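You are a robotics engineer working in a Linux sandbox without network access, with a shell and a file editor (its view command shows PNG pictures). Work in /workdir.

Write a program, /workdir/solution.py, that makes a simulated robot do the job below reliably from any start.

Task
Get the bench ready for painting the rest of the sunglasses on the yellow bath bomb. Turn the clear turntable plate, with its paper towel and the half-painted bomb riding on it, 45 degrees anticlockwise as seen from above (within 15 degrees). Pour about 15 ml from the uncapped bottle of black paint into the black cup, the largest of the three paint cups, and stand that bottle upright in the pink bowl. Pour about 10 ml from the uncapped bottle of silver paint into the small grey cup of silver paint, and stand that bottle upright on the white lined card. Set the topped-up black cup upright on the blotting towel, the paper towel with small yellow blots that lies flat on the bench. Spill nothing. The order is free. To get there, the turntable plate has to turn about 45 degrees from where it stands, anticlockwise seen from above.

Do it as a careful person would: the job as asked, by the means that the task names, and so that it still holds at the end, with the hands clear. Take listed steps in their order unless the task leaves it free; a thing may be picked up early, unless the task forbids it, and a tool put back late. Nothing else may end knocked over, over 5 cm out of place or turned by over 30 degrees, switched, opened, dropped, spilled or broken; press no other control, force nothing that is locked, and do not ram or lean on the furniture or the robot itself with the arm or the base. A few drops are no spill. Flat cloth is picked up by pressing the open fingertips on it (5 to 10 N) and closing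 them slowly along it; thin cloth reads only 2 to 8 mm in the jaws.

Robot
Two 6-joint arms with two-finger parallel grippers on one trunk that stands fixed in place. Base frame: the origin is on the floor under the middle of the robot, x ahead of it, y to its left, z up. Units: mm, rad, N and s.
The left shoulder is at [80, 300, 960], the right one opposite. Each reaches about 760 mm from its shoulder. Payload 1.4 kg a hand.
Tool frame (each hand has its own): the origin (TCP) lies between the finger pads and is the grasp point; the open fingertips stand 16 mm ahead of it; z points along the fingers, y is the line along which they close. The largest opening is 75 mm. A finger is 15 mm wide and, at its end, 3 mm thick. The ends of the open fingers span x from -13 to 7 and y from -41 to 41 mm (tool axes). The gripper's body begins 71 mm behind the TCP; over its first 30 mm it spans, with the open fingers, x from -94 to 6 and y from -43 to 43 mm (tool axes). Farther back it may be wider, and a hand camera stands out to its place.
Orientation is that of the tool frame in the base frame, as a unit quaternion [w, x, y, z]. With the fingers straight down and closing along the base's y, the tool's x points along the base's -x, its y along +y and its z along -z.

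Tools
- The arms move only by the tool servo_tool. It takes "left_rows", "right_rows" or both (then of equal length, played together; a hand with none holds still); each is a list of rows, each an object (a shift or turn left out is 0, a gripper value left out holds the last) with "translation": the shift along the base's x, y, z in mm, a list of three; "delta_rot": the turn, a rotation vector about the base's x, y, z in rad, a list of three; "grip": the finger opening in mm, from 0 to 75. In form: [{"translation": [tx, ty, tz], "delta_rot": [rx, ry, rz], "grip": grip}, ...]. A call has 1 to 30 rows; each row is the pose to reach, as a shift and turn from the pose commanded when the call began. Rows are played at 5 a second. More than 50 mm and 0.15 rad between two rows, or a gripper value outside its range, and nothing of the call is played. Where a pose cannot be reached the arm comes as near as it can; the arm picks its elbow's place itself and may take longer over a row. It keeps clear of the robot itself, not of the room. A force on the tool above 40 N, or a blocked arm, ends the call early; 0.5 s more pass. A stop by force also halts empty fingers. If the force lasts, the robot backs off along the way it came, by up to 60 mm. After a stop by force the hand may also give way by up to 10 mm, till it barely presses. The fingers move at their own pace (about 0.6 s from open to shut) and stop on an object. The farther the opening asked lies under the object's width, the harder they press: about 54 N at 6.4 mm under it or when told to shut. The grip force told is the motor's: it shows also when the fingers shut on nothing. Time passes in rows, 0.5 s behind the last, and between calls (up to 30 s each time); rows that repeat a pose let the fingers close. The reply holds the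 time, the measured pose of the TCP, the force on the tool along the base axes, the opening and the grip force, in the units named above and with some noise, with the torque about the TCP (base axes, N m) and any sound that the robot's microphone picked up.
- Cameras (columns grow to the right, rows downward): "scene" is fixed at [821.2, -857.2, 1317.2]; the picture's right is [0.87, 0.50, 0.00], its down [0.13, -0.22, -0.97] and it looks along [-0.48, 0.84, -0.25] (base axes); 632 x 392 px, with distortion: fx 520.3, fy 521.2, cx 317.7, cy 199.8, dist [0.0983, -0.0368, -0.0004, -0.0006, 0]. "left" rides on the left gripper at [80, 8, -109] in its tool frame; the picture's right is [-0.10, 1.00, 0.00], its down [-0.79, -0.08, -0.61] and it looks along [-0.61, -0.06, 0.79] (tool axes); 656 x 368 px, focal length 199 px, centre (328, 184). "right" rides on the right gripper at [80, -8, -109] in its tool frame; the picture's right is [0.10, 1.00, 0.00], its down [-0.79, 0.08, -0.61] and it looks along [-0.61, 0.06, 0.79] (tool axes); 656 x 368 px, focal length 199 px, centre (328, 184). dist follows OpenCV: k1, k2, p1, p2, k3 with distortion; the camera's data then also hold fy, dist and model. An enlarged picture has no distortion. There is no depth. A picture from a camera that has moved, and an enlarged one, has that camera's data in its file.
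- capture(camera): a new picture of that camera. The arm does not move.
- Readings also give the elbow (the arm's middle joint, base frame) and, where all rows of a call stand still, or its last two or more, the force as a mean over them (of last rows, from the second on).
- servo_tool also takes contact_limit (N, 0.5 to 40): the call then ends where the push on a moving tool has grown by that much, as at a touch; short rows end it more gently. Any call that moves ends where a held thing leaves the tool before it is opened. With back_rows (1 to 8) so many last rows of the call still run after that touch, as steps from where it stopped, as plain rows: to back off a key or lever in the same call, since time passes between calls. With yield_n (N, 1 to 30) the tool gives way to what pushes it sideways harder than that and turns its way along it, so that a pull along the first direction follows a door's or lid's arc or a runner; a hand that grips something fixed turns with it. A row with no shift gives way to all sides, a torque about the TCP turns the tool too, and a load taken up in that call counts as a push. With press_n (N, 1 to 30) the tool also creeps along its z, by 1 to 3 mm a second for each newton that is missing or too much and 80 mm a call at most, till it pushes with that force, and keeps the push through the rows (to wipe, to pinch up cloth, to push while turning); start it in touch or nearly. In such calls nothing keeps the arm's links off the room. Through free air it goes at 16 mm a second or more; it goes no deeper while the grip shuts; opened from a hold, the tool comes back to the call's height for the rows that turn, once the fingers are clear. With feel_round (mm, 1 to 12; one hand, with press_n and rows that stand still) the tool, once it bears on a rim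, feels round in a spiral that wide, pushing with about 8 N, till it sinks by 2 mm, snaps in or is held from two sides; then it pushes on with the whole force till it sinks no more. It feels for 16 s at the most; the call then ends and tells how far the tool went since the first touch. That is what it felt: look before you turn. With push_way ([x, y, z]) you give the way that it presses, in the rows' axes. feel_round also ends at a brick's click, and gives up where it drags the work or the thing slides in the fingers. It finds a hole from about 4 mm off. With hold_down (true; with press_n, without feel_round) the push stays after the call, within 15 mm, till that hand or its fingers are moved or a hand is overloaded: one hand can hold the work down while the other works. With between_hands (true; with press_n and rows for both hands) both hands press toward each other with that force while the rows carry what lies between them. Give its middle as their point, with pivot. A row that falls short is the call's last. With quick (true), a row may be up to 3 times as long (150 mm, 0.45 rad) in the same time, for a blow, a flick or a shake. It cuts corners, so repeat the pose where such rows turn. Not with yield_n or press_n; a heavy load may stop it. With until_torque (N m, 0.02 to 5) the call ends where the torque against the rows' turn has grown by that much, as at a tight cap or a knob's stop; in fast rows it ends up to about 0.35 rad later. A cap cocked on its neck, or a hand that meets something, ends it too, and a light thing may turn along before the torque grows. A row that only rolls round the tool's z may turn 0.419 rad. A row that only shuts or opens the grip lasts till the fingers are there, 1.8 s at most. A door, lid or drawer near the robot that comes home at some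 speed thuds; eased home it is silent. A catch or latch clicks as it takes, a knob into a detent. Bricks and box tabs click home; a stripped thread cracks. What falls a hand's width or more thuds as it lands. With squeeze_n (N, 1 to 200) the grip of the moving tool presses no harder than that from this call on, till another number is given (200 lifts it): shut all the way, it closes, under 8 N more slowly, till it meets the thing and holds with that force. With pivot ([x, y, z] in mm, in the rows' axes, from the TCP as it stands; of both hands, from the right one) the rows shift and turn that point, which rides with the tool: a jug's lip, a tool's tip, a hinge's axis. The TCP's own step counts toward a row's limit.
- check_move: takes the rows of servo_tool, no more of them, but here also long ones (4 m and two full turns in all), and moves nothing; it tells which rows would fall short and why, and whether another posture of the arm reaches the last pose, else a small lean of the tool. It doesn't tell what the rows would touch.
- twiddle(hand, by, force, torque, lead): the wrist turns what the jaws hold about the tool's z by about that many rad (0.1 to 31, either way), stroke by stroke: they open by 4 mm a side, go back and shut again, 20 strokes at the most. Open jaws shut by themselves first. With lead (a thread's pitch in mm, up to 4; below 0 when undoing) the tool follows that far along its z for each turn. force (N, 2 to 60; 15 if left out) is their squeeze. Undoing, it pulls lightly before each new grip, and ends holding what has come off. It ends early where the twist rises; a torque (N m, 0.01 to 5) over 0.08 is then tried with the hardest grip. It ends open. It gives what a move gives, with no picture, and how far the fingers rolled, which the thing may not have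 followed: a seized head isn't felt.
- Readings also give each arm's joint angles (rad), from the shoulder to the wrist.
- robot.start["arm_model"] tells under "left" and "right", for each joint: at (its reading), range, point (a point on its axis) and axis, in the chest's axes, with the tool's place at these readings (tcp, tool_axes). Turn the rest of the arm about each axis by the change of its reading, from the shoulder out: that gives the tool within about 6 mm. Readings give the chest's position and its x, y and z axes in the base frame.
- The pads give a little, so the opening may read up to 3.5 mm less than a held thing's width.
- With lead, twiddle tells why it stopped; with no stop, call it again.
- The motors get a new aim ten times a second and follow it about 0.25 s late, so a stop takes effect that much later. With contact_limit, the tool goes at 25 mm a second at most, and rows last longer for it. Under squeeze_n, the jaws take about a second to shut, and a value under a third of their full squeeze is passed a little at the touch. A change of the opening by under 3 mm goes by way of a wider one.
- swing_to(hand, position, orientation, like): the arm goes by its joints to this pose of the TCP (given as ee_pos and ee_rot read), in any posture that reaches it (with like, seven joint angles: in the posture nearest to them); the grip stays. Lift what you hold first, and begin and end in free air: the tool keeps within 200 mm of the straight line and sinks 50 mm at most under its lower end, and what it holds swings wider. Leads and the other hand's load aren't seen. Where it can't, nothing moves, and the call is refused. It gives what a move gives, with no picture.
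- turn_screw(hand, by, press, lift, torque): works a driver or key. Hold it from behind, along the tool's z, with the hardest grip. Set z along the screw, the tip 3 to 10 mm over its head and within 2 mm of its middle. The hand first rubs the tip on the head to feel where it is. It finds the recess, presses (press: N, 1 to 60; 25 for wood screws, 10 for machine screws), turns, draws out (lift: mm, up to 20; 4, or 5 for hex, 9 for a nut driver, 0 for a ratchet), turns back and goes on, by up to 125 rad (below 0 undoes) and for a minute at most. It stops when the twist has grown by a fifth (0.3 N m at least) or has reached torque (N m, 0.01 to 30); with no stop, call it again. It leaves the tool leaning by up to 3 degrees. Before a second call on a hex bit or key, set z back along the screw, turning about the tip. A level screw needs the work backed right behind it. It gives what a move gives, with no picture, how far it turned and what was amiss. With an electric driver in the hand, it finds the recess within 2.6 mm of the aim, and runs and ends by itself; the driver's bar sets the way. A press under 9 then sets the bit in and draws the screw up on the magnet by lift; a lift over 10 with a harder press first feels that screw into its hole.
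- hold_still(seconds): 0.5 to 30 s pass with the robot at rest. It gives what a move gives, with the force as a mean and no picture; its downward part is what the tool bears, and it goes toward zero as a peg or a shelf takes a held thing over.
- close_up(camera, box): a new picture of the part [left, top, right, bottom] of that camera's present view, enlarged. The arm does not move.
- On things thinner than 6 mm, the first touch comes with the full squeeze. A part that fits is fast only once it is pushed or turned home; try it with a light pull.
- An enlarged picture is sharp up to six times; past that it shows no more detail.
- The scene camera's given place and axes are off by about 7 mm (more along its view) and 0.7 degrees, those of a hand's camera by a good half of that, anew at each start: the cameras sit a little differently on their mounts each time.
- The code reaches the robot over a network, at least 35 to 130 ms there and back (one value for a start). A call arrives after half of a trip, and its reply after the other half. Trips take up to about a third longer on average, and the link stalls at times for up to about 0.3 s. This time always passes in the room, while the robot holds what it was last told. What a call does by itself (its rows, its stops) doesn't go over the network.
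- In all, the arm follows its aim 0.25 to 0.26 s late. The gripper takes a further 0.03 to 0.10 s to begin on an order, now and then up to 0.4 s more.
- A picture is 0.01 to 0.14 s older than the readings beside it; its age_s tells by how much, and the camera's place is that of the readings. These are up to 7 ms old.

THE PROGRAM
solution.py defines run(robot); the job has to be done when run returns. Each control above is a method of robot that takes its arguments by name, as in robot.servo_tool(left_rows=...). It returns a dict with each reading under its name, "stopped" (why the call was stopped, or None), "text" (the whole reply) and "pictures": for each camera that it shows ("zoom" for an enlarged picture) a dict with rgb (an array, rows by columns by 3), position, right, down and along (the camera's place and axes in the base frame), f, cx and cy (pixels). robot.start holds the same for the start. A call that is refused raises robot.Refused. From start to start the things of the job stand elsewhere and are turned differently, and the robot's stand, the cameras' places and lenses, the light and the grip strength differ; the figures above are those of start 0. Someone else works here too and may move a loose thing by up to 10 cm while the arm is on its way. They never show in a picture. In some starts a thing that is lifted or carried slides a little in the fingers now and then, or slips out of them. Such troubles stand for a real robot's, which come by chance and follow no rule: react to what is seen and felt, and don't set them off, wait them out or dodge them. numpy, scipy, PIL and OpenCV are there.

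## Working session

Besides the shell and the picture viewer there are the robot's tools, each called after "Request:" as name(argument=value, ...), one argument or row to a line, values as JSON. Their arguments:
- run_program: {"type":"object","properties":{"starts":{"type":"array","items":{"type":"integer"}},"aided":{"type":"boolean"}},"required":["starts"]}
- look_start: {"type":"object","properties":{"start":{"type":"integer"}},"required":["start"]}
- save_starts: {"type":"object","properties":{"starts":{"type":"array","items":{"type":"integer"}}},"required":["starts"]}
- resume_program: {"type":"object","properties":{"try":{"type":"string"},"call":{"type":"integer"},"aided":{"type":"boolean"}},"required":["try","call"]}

Start 0 reads:
clock: 0.0
left_ee_pos: [306.2, 301.0, 1032.8]
left_ee_rot: [0.001, 0.003, 1.0, 0.004]
left_wrist_force: [-0.4, -0.1, 0.8]
left_ft_torque: [-0.03, 0.01, 0.0]
left_width: 75.1
left_gripper_force: 0.1
left_joint angles: [0.002, 0.086, 0.0, 1.525, 1.527, 1.578, -0.005]
left_elbow: [102.1, 300.1, 1223.0]
right_ee_pos: [237.6, -461.3, 1034.0]
right_ee_rot: [0.003, 0.003, 1.0, 0.001]
right_wrist_force: [0.1, 0.6, 0.8]
right_ft_torque: [0.01, -0.02, 0.0]
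right_width: 75.1
right_gripper_force: 0.1
right_joint angles: [-0.632, 0.024, 0.0, 1.585, 1.529, 1.567, -0.627]
right_elbow: [81.0, -315.9, 1224.0]
chest position: [0.0, 0.2, 960.0]
chest axes: [[1.0, 0.0, 0.0], [0.0, 1.0, 0.0], [0.0, 0.0, 1.0]]
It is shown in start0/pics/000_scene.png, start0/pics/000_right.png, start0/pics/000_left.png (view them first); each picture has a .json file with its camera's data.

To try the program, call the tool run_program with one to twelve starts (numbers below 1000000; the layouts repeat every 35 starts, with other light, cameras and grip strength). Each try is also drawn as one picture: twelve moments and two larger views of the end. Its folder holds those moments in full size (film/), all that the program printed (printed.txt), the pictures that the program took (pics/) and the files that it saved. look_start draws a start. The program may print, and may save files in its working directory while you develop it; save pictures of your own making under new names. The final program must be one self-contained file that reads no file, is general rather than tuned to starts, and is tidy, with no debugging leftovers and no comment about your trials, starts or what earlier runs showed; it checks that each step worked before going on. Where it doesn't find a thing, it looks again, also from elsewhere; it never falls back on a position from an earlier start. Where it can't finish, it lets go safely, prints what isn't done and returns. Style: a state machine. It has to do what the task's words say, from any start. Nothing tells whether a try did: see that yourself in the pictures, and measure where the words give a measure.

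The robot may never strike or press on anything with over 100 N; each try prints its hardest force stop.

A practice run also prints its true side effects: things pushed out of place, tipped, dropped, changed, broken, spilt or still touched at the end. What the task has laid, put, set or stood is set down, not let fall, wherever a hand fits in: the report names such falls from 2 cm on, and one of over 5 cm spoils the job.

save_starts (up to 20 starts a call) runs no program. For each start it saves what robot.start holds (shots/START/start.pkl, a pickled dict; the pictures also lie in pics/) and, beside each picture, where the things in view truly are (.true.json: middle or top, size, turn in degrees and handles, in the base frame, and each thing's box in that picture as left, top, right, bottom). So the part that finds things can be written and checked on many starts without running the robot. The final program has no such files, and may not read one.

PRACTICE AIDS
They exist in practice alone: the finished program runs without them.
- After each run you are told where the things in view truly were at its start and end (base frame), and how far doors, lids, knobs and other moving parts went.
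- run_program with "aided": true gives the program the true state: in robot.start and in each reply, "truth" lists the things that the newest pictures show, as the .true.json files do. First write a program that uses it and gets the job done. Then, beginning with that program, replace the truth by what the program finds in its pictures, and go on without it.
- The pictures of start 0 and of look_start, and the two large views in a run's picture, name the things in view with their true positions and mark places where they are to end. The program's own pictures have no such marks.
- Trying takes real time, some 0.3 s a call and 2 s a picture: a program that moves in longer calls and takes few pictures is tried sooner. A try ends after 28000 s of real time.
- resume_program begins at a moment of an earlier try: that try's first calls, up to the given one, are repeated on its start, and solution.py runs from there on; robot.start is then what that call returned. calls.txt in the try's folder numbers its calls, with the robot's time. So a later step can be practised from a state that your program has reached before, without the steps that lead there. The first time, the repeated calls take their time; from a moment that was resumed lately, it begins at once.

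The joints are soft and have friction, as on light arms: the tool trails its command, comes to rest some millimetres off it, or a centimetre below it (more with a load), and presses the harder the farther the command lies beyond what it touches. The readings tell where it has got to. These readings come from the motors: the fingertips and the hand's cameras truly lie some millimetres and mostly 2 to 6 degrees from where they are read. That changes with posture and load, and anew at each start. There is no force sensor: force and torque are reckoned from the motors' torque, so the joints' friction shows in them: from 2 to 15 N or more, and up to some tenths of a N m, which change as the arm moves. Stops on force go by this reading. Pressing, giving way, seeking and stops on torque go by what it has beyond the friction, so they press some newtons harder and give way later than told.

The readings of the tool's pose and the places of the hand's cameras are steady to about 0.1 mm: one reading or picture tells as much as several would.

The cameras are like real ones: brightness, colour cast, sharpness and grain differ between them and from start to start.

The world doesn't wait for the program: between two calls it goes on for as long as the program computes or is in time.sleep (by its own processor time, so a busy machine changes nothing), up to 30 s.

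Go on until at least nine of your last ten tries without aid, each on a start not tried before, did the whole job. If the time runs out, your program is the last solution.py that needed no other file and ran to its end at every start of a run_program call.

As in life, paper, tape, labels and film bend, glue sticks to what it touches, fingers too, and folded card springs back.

```bash
cd /workdir; ls -laR . | head -50; cat start0/pics/*.json; nproc; free -g; python3 -V
```

```text
.:
total 16
drwxr-xr-x  4 agent agent 4096 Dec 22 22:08 .
drwxr-xr-x 22 root  root  4096 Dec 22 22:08 ..
drwxr-xr-x  2 agent agent 4096 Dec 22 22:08 pics
drwxr-xr-x  3 agent agent 4096 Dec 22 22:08 start0

./pics:
total 8
drwxr-xr-x 2 agent agent 4096 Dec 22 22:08 .
drwxr-xr-x 4 agent agent 4096 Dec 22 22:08 ..

./start0:
total 12
drwxr-xr-x 3 agent agent 4096 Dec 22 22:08 .
drwxr-xr-x 4 agent agent 4096 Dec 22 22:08 ..
drwxr-xr-x 2 agent agent 4096 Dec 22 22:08 pics

./start0/pics:
total 1056
drwxr-xr-x 2 agent agent   4096 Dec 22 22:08 .
drwxr-xr-x 3 agent agent   4096 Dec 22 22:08 ..
-rw-r--r-- 1 agent agent    197 Jan  1  1970 000_left.json
-rw-r--r-- 1 agent agent 369387 Jan  1  1970 000_left.png
-rw-r--r-- 1 agent agent    196 Jan  1  1970 000_right.json
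-rw-r--r-- 1 agent agent 296719 Jan  1  1970 000_right.png
-rw-r--r-- 1 agent agent    273 Jan  1  1970 000_scene.json
-rw-r--r-- 1 agent agent 388519 Jan  1  1970 000_scene.png
{"position": [227.2, 307.1, 1141.3], "right": [0.1023, 0.9947, 0.0076], "down": [0.7841, -0.0854, 0.6148], "along": [0.6122, -0.0569, -0.7887], "f": 198.8, "cx": 328.0, "cy": 184.0, "age_s": 0.088}{"position": [157.2, -468.9, 1143.0], "right": [-0.093, 0.9956, 0.0006], "down": [0.7834, 0.0728, 0.6173], "along": [0.6146, 0.0578, -0.7867], "f": 198.8, "cx": 328.0, "cy": 184.0, "age_s": 0.089}{"position": [821.2, -857.2, 1317.2], "right": [0.8664, 0.4993, 0.0], "down": [0.1268, -0.22, -0.9672], "along": [-0.4829, 0.838, -0.2539], "f": 520.3, "cx": 317.7, "cy": 199.8, "fy": 521.2, "dist": [0.0983, -0.0368, -0.0004, -0.0006, 0], "model": "radial", "age_s": 0.088}2
               total        used        free      shared  buff/cache   available
Mem:               3           0           3           0           0           3
Swap:              0           0           0
Python 3.13.15
```

View /workdir/start0/pics/000_scene.png

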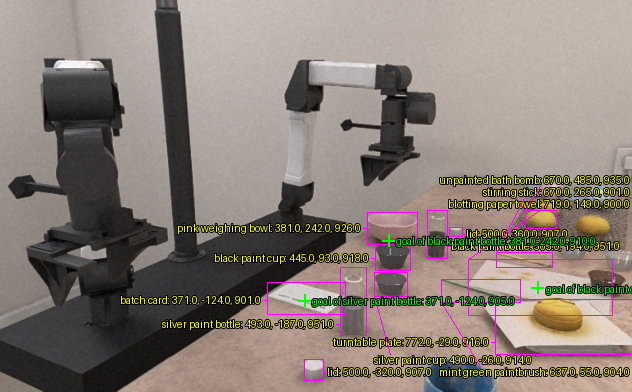

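View /workdir/start0/pics/000_right.png

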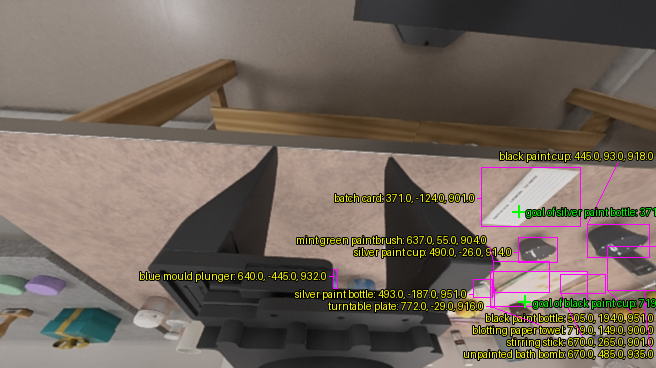

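View /workdir/start0/pics/000_left.png

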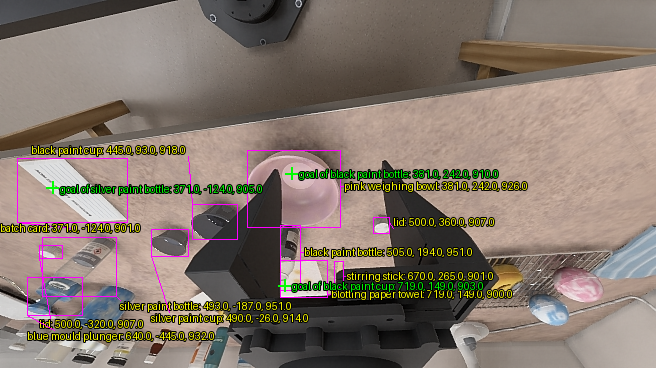

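Request:
save_starts(
  starts=[0,1,2,3,4,5,6,7,8,9,10,11,12,13,14,15,16,17,18,19],
)

```text
shots/0: start.pkl, pics/000_scene.true.json, pics/000_right.true.json, pics/000_left.true.json
shots/1: start.pkl, pics/000_scene.true.json, pics/000_right.true.json, pics/000_left.true.json
shots/2: start.pkl, pics/000_scene.true.json, pics/000_right.true.json, pics/000_left.true.json
shots/3: start.pkl, pics/000_scene.true.json, pics/000_right.true.json, pics/000_left.true.json
shots/4: start.pkl, pics/000_scene.true.json, pics/000_right.true.json, pics/000_left.true.json
shots/5: start.pkl, pics/000_scene.true.json, pics/000_right.true.json, pics/000_left.true.json
shots/6: start.pkl, pics/000_scene.true.json, pics/000_right.true.json, pics/000_left.true.json
shots/7: start.pkl, pics/000_scene.true.json, pics/000_right.true.json, pics/000_left.true.json
shots/8: start.pkl, pics/000_scene.true.json, pics/000_right.true.json, pics/000_left.true.json
shots/9: start.pkl, pics/000_scene.true.json, pics/000_right.true.json, pics/000_left.true.json
shots/10: start.pkl, pics/000_scene.true.json, pics/000_right.true.json, pics/000_left.true.json
shots/11: start.pkl, pics/000_scene.true.json, pics/000_right.true.json, pics/000_left.true.json
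shots/12: start.pkl, pics/000_scene.true.json, pics/000_right.true.json, pics/000_left.true.json
shots/13: start.pkl, pics/000_scene.true.json, pics/000_right.true.json, pics/000_left.true.json
shots/14: start.pkl, pics/000_scene.true.json, pics/000_right.true.json, pics/000_left.true.json
shots/15: start.pkl, pics/000_scene.true.json, pics/000_right.true.json, pics/000_left.true.json
shots/16: start.pkl, pics/000_scene.true.json, pics/000_right.true.json, pics/000_left.true.json
shots/17: start.pkl, pics/000_scene.true.json, pics/000_right.true.json, pics/000_left.true.json
shots/18: start.pkl, pics/000_scene.true.json, pics/000_right.true.json, pics/000_left.true.json
shots/19: start.pkl, pics/000_scene.true.json, pics/000_right.true.json, pics/000_left.true.json
```

```bash
cd /workdir; ls -R shots/0; cat shots/0/pics/000_scene.true.json; echo; cat shots/0/pics/000_left.true.json; echo; python3 -c "
import pickle
s=pickle.load(open('shots/0/start.pkl','rb'))
for k,v in s.items():
    if k=='pictures':
        for c,p in v.items():
            print(c,{a:(b if a!='rgb' else b.shape) for a,b in p.items()})
    else: print(k,v)
"; pip list 2>/dev/null
```

```text
shots/0:
pics
start.pkl

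shots/0/pics:
000_left.json
000_left.png
000_left.true.json
000_right.json
000_right.png
000_right.true.json
000_scene.json
000_scene.png
000_scene.true.json
{"time_s": 0.0, "things": [{"name": "turntable plate", "centre": [772.0, -29.0, 916.0], "handles": [[733.0, 36.0, 916.0]], "moves": "turns", "axis": [0.0, 0.0, 1.0], "pivot": [772.0, -29.0, 918.0], "now": 0.0, "shut_open": [0.0, 360.0], "box": [495, 299, 640, 354]}, {"name": "black paint bottle", "centre": [505.0, 194.0, 951.0], "size": [38.0, 38.0, 103.0], "yaw": 179.0, "tilt": 0, "foot_top_z": [900.0, 1003.0], "box": [427, 210, 447, 258]}, {"name": "black paint cup", "centre": [445.0, 93.0, 918.0], "size": [66.0, 65.0, 36.0], "yaw": 84.0, "tilt": 0, "foot_top_z": [900.0, 936.0], "box": [375, 244, 410, 270]}, {"name": "pink weighing bowl", "centre": [381.0, 242.0, 926.0], "size": [116.0, 113.0, 51.0], "yaw": -107.0, "tilt": 0, "foot_top_z": [900.0, 951.0], "box": [367, 212, 417, 244]}, {"name": "silver paint bottle", "centre": [493.0, -187.0, 951.0], "size": [38.0, 38.0, 103.0], "yaw": -129.0, "tilt": 0, "foot_top_z": [900.0, 1003.0], "box": [340, 267, 366, 335]}, {"name": "silver paint cup", "centre": [490.0, -26.0, 914.0], "size": [55.0, 53.0, 27.0], "yaw": -169.0, "tilt": 0, "foot_top_z": [900.0, 927.0], "box": [374, 272, 407, 296]}, {"name": "batch card", "centre": [371.0, -124.0, 901.0], "size": [127.0, 76.0, 2.0], "yaw": 177.0, "tilt": 0, "foot_top_z": [900.0, 902.0], "box": [267, 282, 345, 314]}, {"name": "blotting paper towel", "centre": [719.0, 149.0, 900.0], "corners": [[833.0, 74.0, 900.0], [833.0, 224.0, 900.0], [605.0, 225.0, 900.0], [605.0, 75.0, 900.0]], "top_z": 901.0, "own_corners": [[605.0, 225.0, 900.0], [605.0, 75.0, 900.0], [833.0, 74.0, 900.0], [833.0, 224.0, 900.0]], "lies_open": 1.0, "box":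 [468, 259, 612, 315]}, {"name": "lid", "centre": [500.0, 360.0, 907.0], "size": [27.0, 27.0, 15.0], "yaw": -90.0, "tilt": 0, "foot_top_z": [900.0, 915.0], "box": [449, 227, 462, 236]}, {"name": "lid", "centre": [500.0, -320.0, 907.0], "size": [27.0, 27.0, 15.0], "yaw": -90.0, "tilt": 0, "foot_top_z": [900.0, 915.0], "box": [304, 359, 323, 380]}, {"name": "stirring stick", "centre": [670.0, 265.0, 901.0], "size": [114.0, 10.0, 2.0], "yaw": -12.0, "tilt": 0, "foot_top_z": [900.0, 902.0], "box": [496, 252, 552, 267]}, {"name": "blue mould plunger", "centre": [640.0, -445.0, 932.0], "size": [68.0, 68.0, 65.0], "yaw": -90.0, "tilt": 0, "foot_top_z": [900.0, 965.0]}, {"name": "unpainted bath bomb", "centre": [670.0, 485.0, 935.0], "size": [68.0, 68.0, 34.0], "yaw": -145.0, "tilt": 0, "foot_top_z": [918.0, 952.0], "box": [525, 210, 556, 228]}, {"name": "mint green paintbrush", "centre": [637.0, 55.0, 904.0], "size": [166.0, 7.0, 7.0], "yaw": -12.0, "tilt": 1, "foot_top_z": [899.0, 909.0], "box": [441, 279, 520, 302]}]}
{"time_s": 0.0, "things": [{"name": "turntable plate", "centre": [772.0, -29.0, 916.0], "handles": [[733.0, 36.0, 916.0]], "moves": "turns", "axis": [0.0, 0.0, 1.0], "pivot": [772.0, -29.0, 918.0], "now": 0.0, "shut_open": [0.0, 360.0]}, {"name": "black paint bottle", "centre": [505.0, 194.0, 951.0], "size": [38.0, 38.0, 103.0], "yaw": 179.0, "tilt": 0, "foot_top_z": [900.0, 1003.0], "box": [280, 225, 300, 290]}, {"name": "black paint cup", "centre": [445.0, 93.0, 918.0], "size": [66.0, 65.0, 36.0], "yaw": 84.0, "tilt": 0, "foot_top_z": [900.0, 936.0], "box": [192, 204, 237, 239]}, {"name": "pink weighing bowl", "centre": [381.0, 242.0, 926.0], "size": [116.0, 113.0, 51.0], "yaw": -107.0, "tilt": 0, "foot_top_z": [900.0, 951.0], "box": [247, 150, 340, 227]}, {"name":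 "silver paint bottle", "centre": [493.0, -187.0, 951.0], "size": [38.0, 38.0, 103.0], "yaw": -129.0, "tilt": 0, "foot_top_z": [900.0, 1003.0], "box": [42, 237, 116, 296]}, {"name": "silver paint cup", "centre": [490.0, -26.0, 914.0], "size": [55.0, 53.0, 27.0], "yaw": -169.0, "tilt": 0, "foot_top_z": [900.0, 927.0], "box": [151, 229, 188, 256]}, {"name": "batch card", "centre": [371.0, -124.0, 901.0], "size": [127.0, 76.0, 2.0], "yaw": 177.0, "tilt": 0, "foot_top_z": [900.0, 902.0], "box": [17, 158, 127, 222]}, {"name": "blotting paper towel", "centre": [719.0, 149.0, 900.0], "corners": [[833.0, 74.0, 900.0], [833.0, 224.0, 900.0], [605.0, 225.0, 900.0], [605.0, 75.0, 900.0]], "top_z": 901.0, "own_corners": [[605.0, 225.0, 900.0], [605.0, 75.0, 900.0], [833.0, 74.0, 900.0], [833.0, 224.0, 900.0]], "lies_open": 1.0, "box": [280, 260, 327, 297]}, {"name": "lid", "centre": [500.0, 360.0, 907.0], "size": [27.0, 27.0, 15.0], "yaw": -90.0, "tilt": 0, "foot_top_z": [900.0, 915.0], "box": [373, 217, 389, 233]}, {"name": "lid", "centre": [500.0, -320.0, 907.0], "size": [27.0, 27.0, 15.0], "yaw": -90.0, "tilt": 0, "foot_top_z": [900.0, 915.0], "box": [39, 245, 62, 258]}, {"name": "stirring stick", "centre": [670.0, 265.0, 901.0], "size": [114.0, 10.0, 2.0], "yaw": -12.0, "tilt": 0, "foot_top_z": [900.0, 902.0], "box": [334, 261, 343, 287]}, {"name": "blue mould plunger", "centre": [640.0, -445.0, 932.0], "size": [68.0, 68.0, 65.0], "yaw": -90.0, "tilt": 0, "foot_top_z": [900.0, 965.0], "box": [27, 277, 82, 315]}, {"name": "unpainted bath bomb", "centre": [670.0, 485.0, 935.0], "size": [68.0, 68.0, 34.0], "yaw": -145.0, "tilt": 0, "foot_top_z": [918.0, 952.0]}, {"name": "mint green paintbrush", "centre": [637.0, 55.0, 904.0], "size": [166.0, 7.0, 7.0], "yaw": -12.0, "tilt": 1, "foot_top_z":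 [899.0, 909.0]}]}
stopped None
text clock: 0.0
left_ee_pos: [306.2, 301.0, 1032.8]
left_ee_rot: [0.001, 0.003, 1.0, 0.004]
left_wrist_force: [-0.4, -0.1, 0.8]
left_ft_torque: [-0.03, 0.01, 0.0]
left_width: 75.1
left_gripper_force: 0.1
left_joint angles: [0.002, 0.086, 0.0, 1.525, 1.527, 1.578, -0.005]
left_elbow: [102.1, 300.1, 1223.0]
right_ee_pos: [237.6, -461.3, 1034.0]
right_ee_rot: [0.003, 0.003, 1.0, 0.001]
right_wrist_force: [0.1, 0.6, 0.8]
right_ft_torque: [0.01, -0.02, 0.0]
right_width: 75.1
right_gripper_force: 0.1
right_joint angles: [-0.632, 0.024, 0.0, 1.585, 1.529, 1.567, -0.627]
right_elbow: [81.0, -315.9, 1224.0]
chest position: [0.0, 0.2, 960.0]
chest axes: [[1.0, 0.0, 0.0], [0.0, 1.0, 0.0], [0.0, 0.0, 1.0]]
clock 0.0
left_ee_pos [306.2, 301.0, 1032.8]
left_ee_rot [0.001, 0.003, 1.0, 0.004]
left_wrist_force [-0.4, -0.1, 0.8]
left_ft_torque [-0.03, 0.01, 0.0]
left_width 75.1
left_gripper_force 0.1
left_joint angles [0.002, 0.086, 0.0, 1.525, 1.527, 1.578, -0.005]
left_elbow [102.1, 300.1, 1223.0]
right_ee_pos [237.6, -461.3, 1034.0]
right_ee_rot [0.003, 0.003, 1.0, 0.001]
right_wrist_force [0.1, 0.6, 0.8]
right_ft_torque [0.01, -0.02, 0.0]
right_width 75.1
right_gripper_force 0.1
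right_joint angles [-0.632, 0.024, 0.0, 1.585, 1.529, 1.567, -0.627]
right_elbow [81.0, -315.9, 1224.0]
chest position [0.0, 0.2, 960.0]
chest axes [[1.0, 0.0, 0.0], [0.0, 1.0, 0.0], [0.0, 0.0, 1.0]]
scene {'position': array([ 821.2, -857.2, 1317.2]), 'right': array([0.8664, 0.4993, 0.    ]), 'down': array([ 0.1268, -0.22  , -0.9672]), 'along': array([-0.4829,  0.838 , -0.2539]), 'f': 520.3, 'cx': 317.7, 'cy': 199.8, 'fy': 521.2, 'dist': array([ 0.0983, -0.0368, -0.0004, -0.0006,  0.    ]), 'model': 'radial', 'age_s': 0.088, 'rgb': (392, 632, 3)}
right {'position': array([ 157.2, -468.9, 1143. ]), 'right': array([-9.300e-02,  9.956e-01,  6.000e-04]), 'down': array([0.7834, 0.0728, 0.6173]), 'along': array([ 0.6146,  0.0578, -0.7867]), 'f': 198.8, 'cx': 328.0, 'cy': 184.0, 'age_s': 0.089, 'rgb': (368, 656, 3)}
left {'position': array([ 227.2,  307.1, 1141.3]), 'right': array([0.1023, 0.9947, 0.0076]), 'down': array([ 0.7841, -0.0854,  0.6148]), 'along': array([ 0.6122, -0.0569, -0.7887]), 'f': 198.8, 'cx': 328.0, 'cy': 184.0, 'age_s': 0.088, 'rgb': (368, 656, 3)}
arm_model {'left': {'at': [0.00105, 0.08517, 0.0, 1.52594, 1.52786, 1.57795, -0.00506], 'range': [[-2.58309, 3.01942], [-1.53589, 2.05949], [0.0, 0.0], [0.03491, 3.05433], [-1.53589, 1.53589], [0.03491, 3.10669], [-2.05949, 2.05949]], 'point': [[60.0, 300.0, -40.9], [80.0, 300.0, 0.0], [80.0, 300.0, 0.0], [102.5, 299.9, 263.0], [349.7, 299.7, 313.1], [389.4, 299.6, 239.2], [350.0, 299.9, 203.8]], 'axis': [[0.0, 0.0, -1.0], [0.0011, 1.0, 0.0], [0.0, 0.0, 0.0], [0.0011, 1.0, 0.0], [0.0011, 1.0, 0.0], [1.0, -0.0011, 0.0026], [-0.0026, -0.0072, 1.0]], 'slides': [False, False, False, False, False, False, False], 'tcp': [306.3, 301.1, 72.7], 'tool_axes': [[-1.0, 0.0061, -0.0026], [0.0061, 1.0, 0.0072], [0.0026, 0.0072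, -1.0]]}, 'right': {'at': [-0.63216, 0.02426, 0.0, 1.58493, 1.52908, 1.56678, -0.62675], 'range': [[-2.58309, 3.01942], [-1.53589, 2.05949], [0.0, 0.0], [0.03491, 3.05433], [-1.53589, 1.53589], [0.03491, 3.10669], [-2.05949, 2.05949]], 'point': [[60.0, -300.0, -40.9], [76.1, -311.8, 0.0], [76.1, -311.8, 0.0], [81.3, -315.6, 263.9], [280.7, -461.6, 314.5], [312.7, -485.1, 240.6], [281.1, -461.7, 205.2]], 'axis': [[0.0, 0.0, 1.0], [0.5909, 0.8068, 0.0], [0.0, 0.0, 0.0], [0.5909, 0.8068, 0.0], [0.5909, 0.8068, 0.0], [-0.8068, 0.5909, -0.0033], [0.005, 0.0013, -1.0]], 'slides': [False, False, False, False, False, False, False], 'tcp': [237.7, -461.3, 73.9], 'tool_axes': [[-1.0, 0.0054, -0.005], [0.0054, 1.0, 0.0014], [0.005, 0.0013, -1.0]]}}
```

```bash
cd /workdir; python3 -c "
import numpy, scipy, cv2, PIL; print(numpy.__version__, scipy.__version__, cv2.__version__, PIL.__version__)
import pkgutil; print([m.name for m in pkgutil.iter_modules() if 'site-packages' in str(m.module_finder)])
"; which gcc g++ cc
cat > tools_truth.py <<'E'
import json,pickle,glob,sys
import numpy as np
def truth(s):
    out={}
    for c in ['scene','left','right']:
        for t in json.load(open(f'/workdir/shots/{s}/pics/000_{c}.true.json'))['things']:
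            n=t['name']
            if n=='lid': n='lid%d'%(t['centre'][1]>0)
            out.setdefault(n,t)
    return out
if __name__=='__main__':
  names=set()
  for s in range(20): names|=set(truth(s))
  for n in sorted(names):
    print(n)
    for s in range(20):
        t=truth(s).get(n)
        if t: print('  ',s,t['centre'],t.get('size'),t.get('yaw'),t.get('handles',''),t.get('corners',''))
E
python3 tools_truth.py
```

```text
2.3.5 1.16.1 4.12.0 12.3.0
['OpenGL', 'PIL', 'absl', 'etils', 'fsspec', 'glfw', 'importlib_resources', 'mujoco', 'numpy', 'scipy', 'typing_extensions', 'zipp']
batch card
   0 [371.0, -124.0, 901.0] [127.0, 76.0, 2.0] 177.0  
   1 [399.0, -655.0, 901.0] [127.0, 76.0, 2.0] 162.0  
   2 [421.0, -123.0, 901.0] [127.0, 76.0, 2.0] -86.0  
   3 [488.0, -120.0, 901.0] [127.0, 76.0, 2.0] -35.0  
   4 [399.0, -137.0, 901.0] [127.0, 76.0, 2.0] -17.0  
   5 [378.0, -286.0, 901.0] [127.0, 76.0, 2.0] 170.0  
   6 [352.0, -164.0, 901.0] [127.0, 76.0, 2.0] -156.0  
   7 [373.0, -243.0, 901.0] [127.0, 76.0, 2.0] 51.0  
   8 [376.0, 47.0, 901.0] [127.0, 76.0, 2.0] 60.0  
   9 [522.0, -194.0, 901.0] [127.0, 76.0, 2.0] -65.0  
   10 [481.0, -114.0, 901.0] [127.0, 76.0, 2.0] 174.0  
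   11 [382.0, -213.0, 901.0] [127.0, 76.0, 2.0] 4.0  
   12 [387.0, -190.0, 901.0] [127.0, 76.0, 2.0] 156.0  
   13 [411.0, -151.0, 901.0] [127.0, 76.0, 2.0] -17.0  
   14 [404.0, -62.0, 901.0] [127.0, 76.0, 2.0] 95.0  
   15 [416.0, -210.0, 901.0] [127.0, 76.0, 2.0] 137.0  
   16 [423.0, -32.0, 901.0] [127.0, 76.0, 2.0] -76.0  
   17 [367.0, 142.0, 901.0] [127.0, 76.0, 2.0] -15.0  
   18 [398.0, -134.0, 901.0] [127.0, 76.0, 2.0] -70.0  
   19 [378.0, -228.0, 901.0] [127.0, 76.0, 2.0] 118.0  
black paint bottle
   0 [505.0, 194.0, 951.0] [38.0, 38.0, 103.0] 179.0  
   1 [540.0, -204.0, 951.0] [38.0, 38.0, 103.0] -141.0  
   2 [549.0, 286.0, 951.0] [38.0, 38.0, 103.0] 48.0  
   3 [443.0, 406.0, 951.0] [38.0, 38.0, 103.0] 138.0  
   4 [531.0, 375.0, 951.0] [38.0, 38.0, 103.0] 123.0  
   5 [513.0, 209.0, 951.0] [38.0, 38.0, 103.0] -92.0  
   6 [541.0, 210.0, 951.0] [38.0, 38.0, 103.0] 103.0  
   7 [522.0, 125.0, 951.0] [38.0, 38.0, 103.0] -4.0  
   8 [519.0, 380.0, 951.0] [38.0, 38.0, 103.0] 147.0  
   9 [519.0, 177.0, 951.0] [38.0, 38.0, 103.0] 149.0  
   10 [495.0, 366.0, 951.0] [38.0, 38.0, 103.0] 47.0  
   11 [499.0, 185.0, 951.0] [38.0, 38.0, 103.0] 38.0  
   12 [516.0, 360.0, 951.0] [38.0, 38.0, 103.0] 16.0  
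   13 [519.0, 297.0, 951.0] [38.0, 38.0, 103.0] -96.0  
   14 [546.0, 248.0, 951.0] [38.0, 38.0, 103.0] -108.0  
   15 [515.0, 253.0, 951.0] [38.0, 38.0, 103.0] -65.0  
   16 [528.0, 205.0, 951.0] [38.0, 38.0, 103.0] 86.0  
   17 [485.0, 390.0, 951.0] [38.0, 38.0, 103.0] -23.0  
   18 [485.0, 353.0, 951.0] [38.0, 38.0, 103.0] 44.0  
   19 [527.0, 363.0, 951.0] [38.0, 38.0, 103.0] -97.0  
black paint cup
   0 [445.0, 93.0, 918.0] [66.0, 65.0, 36.0] 84.0  
   1 [472.0, -347.0, 918.0] [66.0, 65.0, 36.0] 11.0  
   2 [499.0, 50.0, 918.0] [66.0, 65.0, 36.0] 88.0  
   3 [539.0, 267.0, 918.0] [66.0, 65.0, 36.0] 84.0  
   4 [540.0, 267.0, 918.0] [66.0, 65.0, 36.0] -83.0  
   5 [414.0, 57.0, 918.0] [66.0, 65.0, 36.0] 110.0  
   6 [439.0, 82.0, 918.0] [66.0, 65.0, 36.0] 127.0  
   7 [432.0, -41.0, 918.0] [66.0, 65.0, 36.0] 48.0  
   8 [388.0, 226.0, 918.0] [66.0, 65.0, 36.0] 57.0  
   9 [411.0, 69.0, 918.0] [66.0, 65.0, 36.0] 59.0  
   10 [563.0, 209.0, 918.0] [66.0, 65.0, 36.0] 8.0  
   11 [456.0, 81.0, 918.0] [66.0, 65.0, 36.0] 49.0  
   12 [513.0, 273.0, 918.0] [66.0, 65.0, 36.0] -57.0  
   13 [476.0, 111.0, 918.0] [66.0, 65.0, 36.0] -63.0  
   14 [370.0, 105.0, 918.0] [66.0, 65.0, 36.0] 18.0  
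   15 [412.0, 17.0, 918.0] [66.0, 65.0, 36.0] -17.0  
   16 [445.0, 89.0, 918.0] [66.0, 65.0, 36.0] 165.0  
   17 [391.0, 253.0, 918.0] [66.0, 65.0, 36.0] 32.0  
   18 [490.0, 105.0, 918.0] [66.0, 65.0, 36.0] 174.0  
   19 [458.0, 112.0, 918.0] [66.0, 65.0, 36.0] -178.0  
blotting paper towel
   0 [719.0, 149.0, 900.0] None None  [[833.0, 74.0, 900.0], [833.0, 224.0, 900.0], [605.0, 225.0, 900.0], [605.0, 75.0, 900.0]]
   1 [719.0, -251.0, 900.0] None None  [[833.0, -326.0, 900.0], [833.0, -176.0, 900.0], [605.0, -175.0, 900.0], [605.0, -325.0, 900.0]]
   2 [719.0, 149.0, 900.0] None None  [[833.0, 74.0, 900.0], [833.0, 224.0, 900.0], [605.0, 225.0, 900.0], [605.0, 75.0, 900.0]]
   3 [719.0, 249.0, 900.0] None None  [[833.0, 174.0, 900.0], [833.0, 324.0, 900.0], [605.0, 325.0, 900.0], [605.0, 175.0, 900.0]]
   4 [719.0, 249.0, 900.0] None None  [[833.0, 174.0, 900.0], [833.0, 324.0, 900.0], [605.0, 325.0, 900.0], [605.0, 175.0, 900.0]]
   5 [719.0, 149.0, 900.0] None None  [[833.0, 74.0, 900.0], [833.0, 224.0, 900.0], [605.0, 225.0, 900.0], [605.0, 75.0, 900.0]]
   6 [719.0, 149.0, 900.0] None None  [[833.0, 74.0, 900.0], [833.0, 224.0, 900.0], [605.0, 225.0, 900.0], [605.0, 75.0, 900.0]]
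   7 [719.0, 99.0, 900.0] None None  [[833.0, 24.0, 900.0], [833.0, 174.0, 900.0], [605.0, 175.0, 900.0], [605.0, 25.0, 900.0]]
   8 [719.0, 349.0, 900.0] None None  [[833.0, 274.0, 900.0], [833.0, 424.0, 900.0], [605.0, 425.0, 900.0], [605.0, 275.0, 900.0]]
   9 [719.0, 149.0, 900.0] None None  [[833.0, 74.0, 900.0], [833.0, 224.0, 900.0], [605.0, 225.0, 900.0], [605.0, 75.0, 900.0]]
   10 [769.0, 199.0, 900.0] None None  [[883.0, 124.0, 900.0], [883.0, 274.0, 900.0], [655.0, 275.0, 900.0], [655.0, 125.0, 900.0]]
   11 [719.0, 149.0, 900.0] None None  [[833.0, 74.0, 900.0], [833.0, 224.0, 900.0], [605.0, 225.0, 900.0], [605.0, 75.0, 900.0]]
   12 [719.0, 249.0, 900.0] None None  [[833.0, 174.0, 900.0], [833.0, 324.0, 900.0], [605.0, 325.0, 900.0], [605.0, 175.0, 900.0]]
   13 [719.0, 199.0, 900.0] None None  [[833.0, 124.0, 900.0], [833.0, 274.0, 900.0], [605.0, 275.0, 900.0], [605.0, 125.0, 900.0]]
   14 [719.0, 149.0, 900.0] None None  [[833.0, 74.0, 900.0], [833.0, 224.0, 900.0], [605.0, 225.0, 900.0], [605.0, 75.0, 900.0]]
   15 [719.0, 149.0, 900.0] None None  [[833.0, 74.0, 900.0], [833.0, 224.0, 900.0], [605.0, 225.0, 900.0], [605.0, 75.0, 900.0]]
   16 [719.0, 149.0, 900.0] None None  [[833.0, 74.0, 900.0], [833.0, 224.0, 900.0], [605.0, 225.0, 900.0], [605.0, 75.0, 900.0]]
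   17 [719.0, 349.0, 900.0] None None  [[833.0, 274.0, 900.0], [833.0, 424.0, 900.0], [605.0, 425.0, 900.0], [605.0, 275.0, 900.0]]
   18 [719.0, 199.0, 900.0] None None  [[833.0, 124.0, 900.0], [833.0, 274.0, 900.0], [605.0, 275.0, 900.0], [605.0, 125.0, 900.0]]
   19 [719.0, 199.0, 900.0] None None  [[833.0, 124.0, 900.0], [833.0, 274.0, 900.0], [605.0, 275.0, 900.0], [605.0, 125.0, 900.0]]
blue cleaning cloth
   1 [651.0, 491.0, 903.0] None None  [[728.0, 410.0, 908.0], [729.0, 573.0, 903.0], [564.0, 578.0, 903.0], [564.0, 413.0, 904.0]]
blue mould plunger
   0 [640.0, -445.0, 932.0] [68.0, 68.0, 65.0] -90.0  
   2 [640.0, -445.0, 932.0] [68.0, 68.0, 65.0] -90.0  
   3 [640.0, -345.0, 932.0] [68.0, 68.0, 65.0] -90.0  
   4 [640.0, -345.0, 932.0] [68.0, 68.0, 65.0] -90.0  
   5 [640.0, -445.0, 932.0] [68.0, 68.0, 65.0] -90.0  
   6 [640.0, -445.0, 932.0] [68.0, 68.0, 65.0] -90.0  
   7 [640.0, -495.0, 932.0] [68.0, 68.0, 65.0] -90.0  
   9 [640.0, -445.0, 932.0] [68.0, 68.0, 65.0] -90.0  
   10 [690.0, -395.0, 932.0] [68.0, 68.0, 65.0] -90.0  
   11 [640.0, -445.0, 932.0] [68.0, 68.0, 65.0] -90.0  
   12 [640.0, -345.0, 932.0] [68.0, 68.0, 65.0] -90.0  
   13 [640.0, -395.0, 932.0] [68.0, 68.0, 65.0] -90.0  
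   14 [640.0, -445.0, 932.0] [68.0, 68.0, 65.0] -90.0  
   15 [640.0, -445.0, 932.0] [68.0, 68.0, 65.0] -90.0  
   16 [640.0, -445.0, 932.0] [68.0, 68.0, 65.0] -90.0  
   18 [640.0, -395.0, 932.0] [68.0, 68.0, 65.0] -90.0  
   19 [640.0, -395.0, 932.0] [68.0, 68.0, 65.0] -90.0  
blue mould sleeve
   10 [750.0, -290.0, 937.0] [76.0, 76.0, 75.0] -90.0  
finished bath bomb
   1 [665.0, 195.0, 935.0] [68.0, 68.0, 34.0] -148.0  
   7 [665.0, 545.0, 935.0] [68.0, 68.0, 34.0] -148.0  
lid0
   0 [500.0, -320.0, 907.0] [27.0, 27.0, 15.0] -90.0  
   1 [500.0, -720.0, 907.0] [27.0, 27.0, 15.0] -90.0  
   2 [500.0, -320.0, 907.0] [27.0, 27.0, 15.0] -90.0  
   3 [500.0, -220.0, 907.0] [27.0, 27.0, 15.0] -90.0  
   4 [500.0, -220.0, 907.0] [27.0, 27.0, 15.0] -90.0  
   5 [500.0, -320.0, 907.0] [27.0, 27.0, 15.0] -90.0  
   6 [500.0, -320.0, 907.0] [27.0, 27.0, 15.0] -90.0  
   7 [500.0, -370.0, 907.0] [27.0, 27.0, 15.0] -90.0  
   8 [500.0, -120.0, 907.0] [27.0, 27.0, 15.0] -90.0  
   9 [500.0, -320.0, 907.0] [27.0, 27.0, 15.0] -90.0  
   10 [550.0, -270.0, 907.0] [27.0, 27.0, 15.0] -90.0  
   11 [500.0, -320.0, 907.0] [27.0, 27.0, 15.0] -90.0  
   12 [500.0, -220.0, 907.0] [27.0, 27.0, 15.0] -90.0  
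   13 [500.0, -270.0, 907.0] [27.0, 27.0, 15.0] -90.0  
   14 [500.0, -320.0, 907.0] [27.0, 27.0, 15.0] -90.0  
   15 [500.0, -320.0, 907.0] [27.0, 27.0, 15.0] -90.0  
   16 [500.0, -320.0, 907.0] [27.0, 27.0, 15.0] -90.0  
   17 [500.0, -120.0, 907.0] [27.0, 27.0, 15.0] -90.0  
   18 [500.0, -270.0, 907.0] [27.0, 27.0, 15.0] -90.0  
   19 [500.0, -270.0, 907.0] [27.0, 27.0, 15.0] -90.0  
lid1
   0 [500.0, 360.0, 907.0] [27.0, 27.0, 15.0] -90.0  
   2 [500.0, 360.0, 907.0] [27.0, 27.0, 15.0] -90.0  
   3 [500.0, 460.0, 907.0] [27.0, 27.0, 15.0] -90.0  
   4 [500.0, 460.0, 907.0] [27.0, 27.0, 15.0] -90.0  
   5 [500.0, 360.0, 907.0] [27.0, 27.0, 15.0] -90.0  
   6 [500.0, 360.0, 907.0] [27.0, 27.0, 15.0] -90.0  
   7 [500.0, 310.0, 907.0] [27.0, 27.0, 15.0] -90.0  
   8 [500.0, 560.0, 907.0] [27.0, 27.0, 15.0] -90.0  
   9 [500.0, 360.0, 907.0] [27.0, 27.0, 15.0] -90.0  
   10 [550.0, 410.0, 907.0] [27.0, 27.0, 15.0] -90.0  
   11 [500.0, 360.0, 907.0] [27.0, 27.0, 15.0] -90.0  
   12 [500.0, 460.0, 907.0] [27.0, 27.0, 15.0] -90.0  
   13 [500.0, 410.0, 907.0] [27.0, 27.0, 15.0] -90.0  
   14 [500.0, 360.0, 907.0] [27.0, 27.0, 15.0] -90.0  
   15 [500.0, 360.0, 907.0] [27.0, 27.0, 15.0] -90.0  
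   16 [500.0, 360.0, 907.0] [27.0, 27.0, 15.0] -90.0  
   17 [500.0, 560.0, 907.0] [27.0, 27.0, 15.0] -90.0  
   18 [500.0, 410.0, 907.0] [27.0, 27.0, 15.0] -90.0  
mint green paintbrush
   0 [637.0, 55.0, 904.0] [166.0, 7.0, 7.0] -12.0  
   1 [637.0, -345.0, 904.0] [166.0, 7.0, 7.0] -12.0  
   2 [637.0, 55.0, 904.0] [166.0, 7.0, 7.0] -12.0  
   3 [637.0, 155.0, 904.0] [166.0, 7.0, 7.0] -12.0  
   4 [637.0, 155.0, 904.0] [166.0, 7.0, 7.0] -12.0  
   5 [637.0, 55.0, 904.0] [166.0, 7.0, 7.0] -12.0  
   6 [637.0, 55.0, 904.0] [166.0, 7.0, 7.0] -12.0  
   8 [637.0, 255.0, 904.0] [166.0, 7.0, 7.0] -12.0  
   9 [637.0, 55.0, 904.0] [166.0, 7.0, 7.0] -12.0  
   11 [637.0, 55.0, 904.0] [166.0, 7.0, 7.0] -12.0  
   12 [637.0, 155.0, 904.0] [166.0, 7.0, 7.0] -12.0  
   13 [637.0, 105.0, 904.0] [166.0, 7.0, 7.0] -12.0  
   14 [637.0, 55.0, 904.0] [166.0, 7.0, 7.0] -12.0  
   15 [637.0, 55.0, 904.0] [166.0, 7.0, 7.0] -12.0  
   16 [637.0, 55.0, 904.0] [166.0, 7.0, 7.0] -12.0  
   17 [637.0, 255.0, 904.0] [166.0, 7.0, 7.0] -12.0  
   18 [637.0, 105.0, 904.0] [166.0, 7.0, 7.0] -12.0  
   19 [637.0, 105.0, 904.0] [166.0, 7.0, 7.0] -12.0  
pink weighing bowl
   0 [381.0, 242.0, 926.0] [116.0, 113.0, 51.0] -107.0  
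   1 [354.0, -220.0, 926.0] [116.0, 113.0, 51.0] 108.0  
   2 [396.0, 184.0, 926.0] [116.0, 113.0, 51.0] -20.0  
   3 [402.0, 278.0, 926.0] [116.0, 113.0, 51.0] -88.0  
   4 [358.0, 261.0, 926.0] [116.0, 113.0, 51.0] -45.0  
   5 [364.0, 197.0, 926.0] [116.0, 113.0, 51.0] 41.0  
   6 [430.0, 223.0, 926.0] [116.0, 113.0, 51.0] -64.0  
   7 [396.0, 207.0, 926.0] [116.0, 113.0, 51.0] 98.0  
   8 [360.0, 453.0, 926.0] [116.0, 113.0, 51.0] 139.0  
   9 [355.0, 259.0, 926.0] [116.0, 113.0, 51.0] -143.0  
   10 [407.0, 233.0, 926.0] [116.0, 113.0, 51.0] -151.0  
   11 [350.0, 266.0, 926.0] [116.0, 113.0, 51.0] -91.0  
   12 [367.0, 184.0, 926.0] [116.0, 113.0, 51.0] -70.0  
   13 [403.0, 296.0, 926.0] [116.0, 113.0, 51.0] 47.0  
   14 [385.0, 308.0, 926.0] [116.0, 113.0, 51.0] -33.0  
   15 [362.0, 219.0, 926.0] [116.0, 113.0, 51.0] -54.0  
   16 [407.0, 230.0, 926.0] [116.0, 113.0, 51.0] 129.0  
   17 [356.0, 427.0, 926.0] [116.0, 113.0, 51.0] 116.0  
   18 [359.0, 221.0, 926.0] [116.0, 113.0, 51.0] 50.0  
   19 [371.0, 294.0, 926.0] [116.0, 113.0, 51.0] -130.0  
round bath bomb
   1 [665.0, 315.0, 947.0] [63.0, 63.0, 58.0] -90.0  
silver paint bottle
   0 [493.0, -187.0, 951.0] [38.0, 38.0, 103.0] -129.0  
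   1 [420.0, -564.0, 951.0] [38.0, 38.0, 103.0] -135.0  
   2 [522.0, -216.0, 951.0] [38.0, 38.0, 103.0] 4.0  
   3 [537.0, -20.0, 951.0] [38.0, 38.0, 103.0] -90.0  
   4 [523.0, -110.0, 951.0] [38.0, 38.0, 103.0] 83.0  
   5 [397.0, -125.0, 951.0] [38.0, 38.0, 103.0] -70.0  
   6 [457.0, -65.0, 951.0] [38.0, 38.0, 103.0] -111.0  
   7 [525.0, -315.0, 951.0] [38.0, 38.0, 103.0] -94.0  
   8 [548.0, 77.0, 951.0] [38.0, 38.0, 103.0] -70.0  
   9 [423.0, -50.0, 951.0] [38.0, 38.0, 103.0] 101.0  
   10 [520.0, -190.0, 951.0] [38.0, 38.0, 103.0] 111.0  
   11 [486.0, -107.0, 951.0] [38.0, 38.0, 103.0] 147.0  
   12 [486.0, -61.0, 951.0] [38.0, 38.0, 103.0] -20.0  
   13 [512.0, -92.0, 951.0] [38.0, 38.0, 103.0] 134.0  
   14 [421.0, -164.0, 951.0] [38.0, 38.0, 103.0] -128.0  
   15 [478.0, -62.0, 951.0] [38.0, 38.0, 103.0] 109.0  
   16 [512.0, -125.0, 951.0] [38.0, 38.0, 103.0] -122.0  
   17 [518.0, -63.0, 951.0] [38.0, 38.0, 103.0] 51.0  
   18 [545.0, -36.0, 951.0] [38.0, 38.0, 103.0] 48.0  
   19 [546.0, -54.0, 951.0] [38.0, 38.0, 103.0] 52.0  
silver paint cup
   0 [490.0, -26.0, 914.0] [55.0, 53.0, 27.0] -169.0  
   1 [468.0, -467.0, 914.0] [55.0, 53.0, 27.0] -44.0  
   2 [410.0, 35.0, 914.0] [55.0, 53.0, 27.0] -50.0  
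   3 [473.0, 79.0, 914.0] [55.0, 53.0, 27.0] -49.0  
   4 [493.0, 37.0, 914.0] [55.0, 53.0, 27.0] -112.0  
   5 [512.0, -66.0, 914.0] [55.0, 53.0, 27.0] -10.0  
   6 [520.0, -30.0, 914.0] [55.0, 53.0, 27.0] -90.0  
   7 [545.0, -63.0, 914.0] [55.0, 53.0, 27.0] -12.0  
   8 [486.0, 281.0, 914.0] [55.0, 53.0, 27.0] 76.0  
   9 [539.0, -68.0, 914.0] [55.0, 53.0, 27.0] -90.0  
   10 [425.0, 25.0, 914.0] [55.0, 53.0, 27.0] 101.0  
   11 [447.0, -21.0, 914.0] [55.0, 53.0, 27.0] -130.0  
   12 [525.0, 51.0, 914.0] [55.0, 53.0, 27.0] -42.0  
   13 [549.0, -5.0, 914.0] [55.0, 53.0, 27.0] 143.0  
   14 [538.0, -28.0, 914.0] [55.0, 53.0, 27.0] 145.0  
   15 [509.0, 68.0, 914.0] [55.0, 53.0, 27.0] -12.0  
   16 [543.0, -34.0, 914.0] [55.0, 53.0, 27.0] -162.0  
   17 [494.0, 101.0, 914.0] [55.0, 53.0, 27.0] 60.0  
   18 [460.0, -30.0, 914.0] [55.0, 53.0, 27.0] -169.0  
   19 [427.0, 24.0, 914.0] [55.0, 53.0, 27.0] -172.0  
stirring stick
   0 [670.0, 265.0, 901.0] [114.0, 10.0, 2.0] -12.0  
   2 [670.0, 265.0, 901.0] [114.0, 10.0, 2.0] -12.0  
   3 [670.0, 365.0, 901.0] [114.0, 10.0, 2.0] -12.0  
   4 [670.0, 365.0, 901.0] [114.0, 10.0, 2.0] -12.0  
   5 [670.0, 265.0, 901.0] [114.0, 10.0, 2.0] -12.0  
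   6 [670.0, 265.0, 901.0] [114.0, 10.0, 2.0] -12.0  
   7 [670.0, 215.0, 901.0] [114.0, 10.0, 2.0] -12.0  
   8 [670.0, 465.0, 901.0] [114.0, 10.0, 2.0] -12.0  
   9 [670.0, 265.0, 901.0] [114.0, 10.0, 2.0] -12.0  
   10 [720.0, 315.0, 901.0] [114.0, 10.0, 2.0] -12.0  
   11 [670.0, 265.0, 901.0] [114.0, 10.0, 2.0] -12.0  
   12 [670.0, 365.0, 901.0] [114.0, 10.0, 2.0] -12.0  
   13 [670.0, 315.0, 901.0] [114.0, 10.0, 2.0] -12.0  
   14 [670.0, 265.0, 901.0] [114.0, 10.0, 2.0] -12.0  
   15 [670.0, 265.0, 901.0] [114.0, 10.0, 2.0] -12.0  
   16 [670.0, 265.0, 901.0] [114.0, 10.0, 2.0] -12.0  
   18 [670.0, 315.0, 901.0] [114.0, 10.0, 2.0] -12.0  
   19 [670.0, 315.0, 901.0] [114.0, 10.0, 2.0] -12.0  
teaspoon
   3 [655.0, -485.0, 907.0] [140.0, 29.0, 14.0] -6.0 [[636.0, -483.0, 907.0]] 
turntable plate
   0 [772.0, -29.0, 916.0] None None [[733.0, 36.0, 916.0]] 
   1 [772.0, -429.0, 916.0] None None [[733.0, -364.0, 916.0]] 
   2 [772.0, -29.0, 916.0] None None [[733.0, 36.0, 916.0]] 
   3 [772.0, 71.0, 916.0] None None [[733.0, 136.0, 916.0]] 
   4 [772.0, 71.0, 916.0] None None [[733.0, 136.0, 916.0]] 
   5 [772.0, -29.0, 916.0] None None [[733.0, 36.0, 916.0]] 
   6 [772.0, -29.0, 916.0] None None [[733.0, 36.0, 916.0]] 
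   7 [772.0, -79.0, 916.0] None None [[733.0, -14.0, 916.0]] 
   8 [772.0, 171.0, 916.0] None None [[733.0, 236.0, 916.0]] 
   9 [772.0, -29.0, 916.0] None None [[733.0, 36.0, 916.0]] 
   10 [822.0, 21.0, 916.0] None None [[783.0, 86.0, 916.0]] 
   11 [772.0, -29.0, 916.0] None None [[733.0, 36.0, 916.0]] 
   12 [772.0, 71.0, 916.0] None None [[733.0, 136.0, 916.0]] 
   13 [772.0, 21.0, 916.0] None None [[733.0, 86.0, 916.0]] 
   14 [772.0, -29.0, 916.0] None None [[733.0, 36.0, 916.0]] 
   15 [772.0, -29.0, 916.0] None None [[733.0, 36.0, 916.0]] 
   16 [772.0, -29.0, 916.0] None None [[733.0, 36.0, 916.0]] 
   17 [772.0, 171.0, 916.0] None None [[733.0, 236.0, 916.0]] 
   18 [772.0, 21.0, 916.0] None None [[733.0, 86.0, 916.0]] 
   19 [772.0, 21.0, 916.0] None None [[733.0, 86.0, 916.0]] 
unpainted bath bomb
   0 [670.0, 485.0, 935.0] [68.0, 68.0, 34.0] -145.0  
   1 [670.0, 85.0, 935.0] [68.0, 68.0, 34.0] -145.0  
   2 [670.0, 485.0, 935.0] [68.0, 68.0, 34.0] -145.0  
   5 [670.0, 485.0, 935.0] [68.0, 68.0, 34.0] -145.0  
   7 [670.0, 435.0, 935.0] [68.0, 68.0, 34.0] -145.0  
   9 [670.0, 485.0, 935.0] [68.0, 68.0, 34.0] -145.0  
   11 [670.0, 485.0, 935.0] [68.0, 68.0, 34.0] -145.0  
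   13 [670.0, 535.0, 935.0] [68.0, 68.0, 34.0] -145.0  
   14 [670.0, 485.0, 935.0] [68.0, 68.0, 34.0] -145.0  
   15 [670.0, 485.0, 935.0] [68.0, 68.0, 34.0] -145.0  
   16 [670.0, 485.0, 935.0] [68.0, 68.0, 34.0] -145.0  
   18 [670.0, 535.0, 935.0] [68.0, 68.0, 34.0] -145.0  
   19 [670.0, 535.0, 935.0] [68.0, 68.0, 34.0] -145.0  which: no gcc in (/usr/local/sbin:/usr/local/bin:/usr/sbin:/usr/bin:/sbin:/bin)
which: no g++ in (/usr/local/sbin:/usr/local/bin:/usr/sbin:/usr/bin:/sbin:/bin)
which: no cc in (/usr/local/sbin:/usr/local/bin:/usr/sbin:/usr/bin:/sbin:/bin)
```

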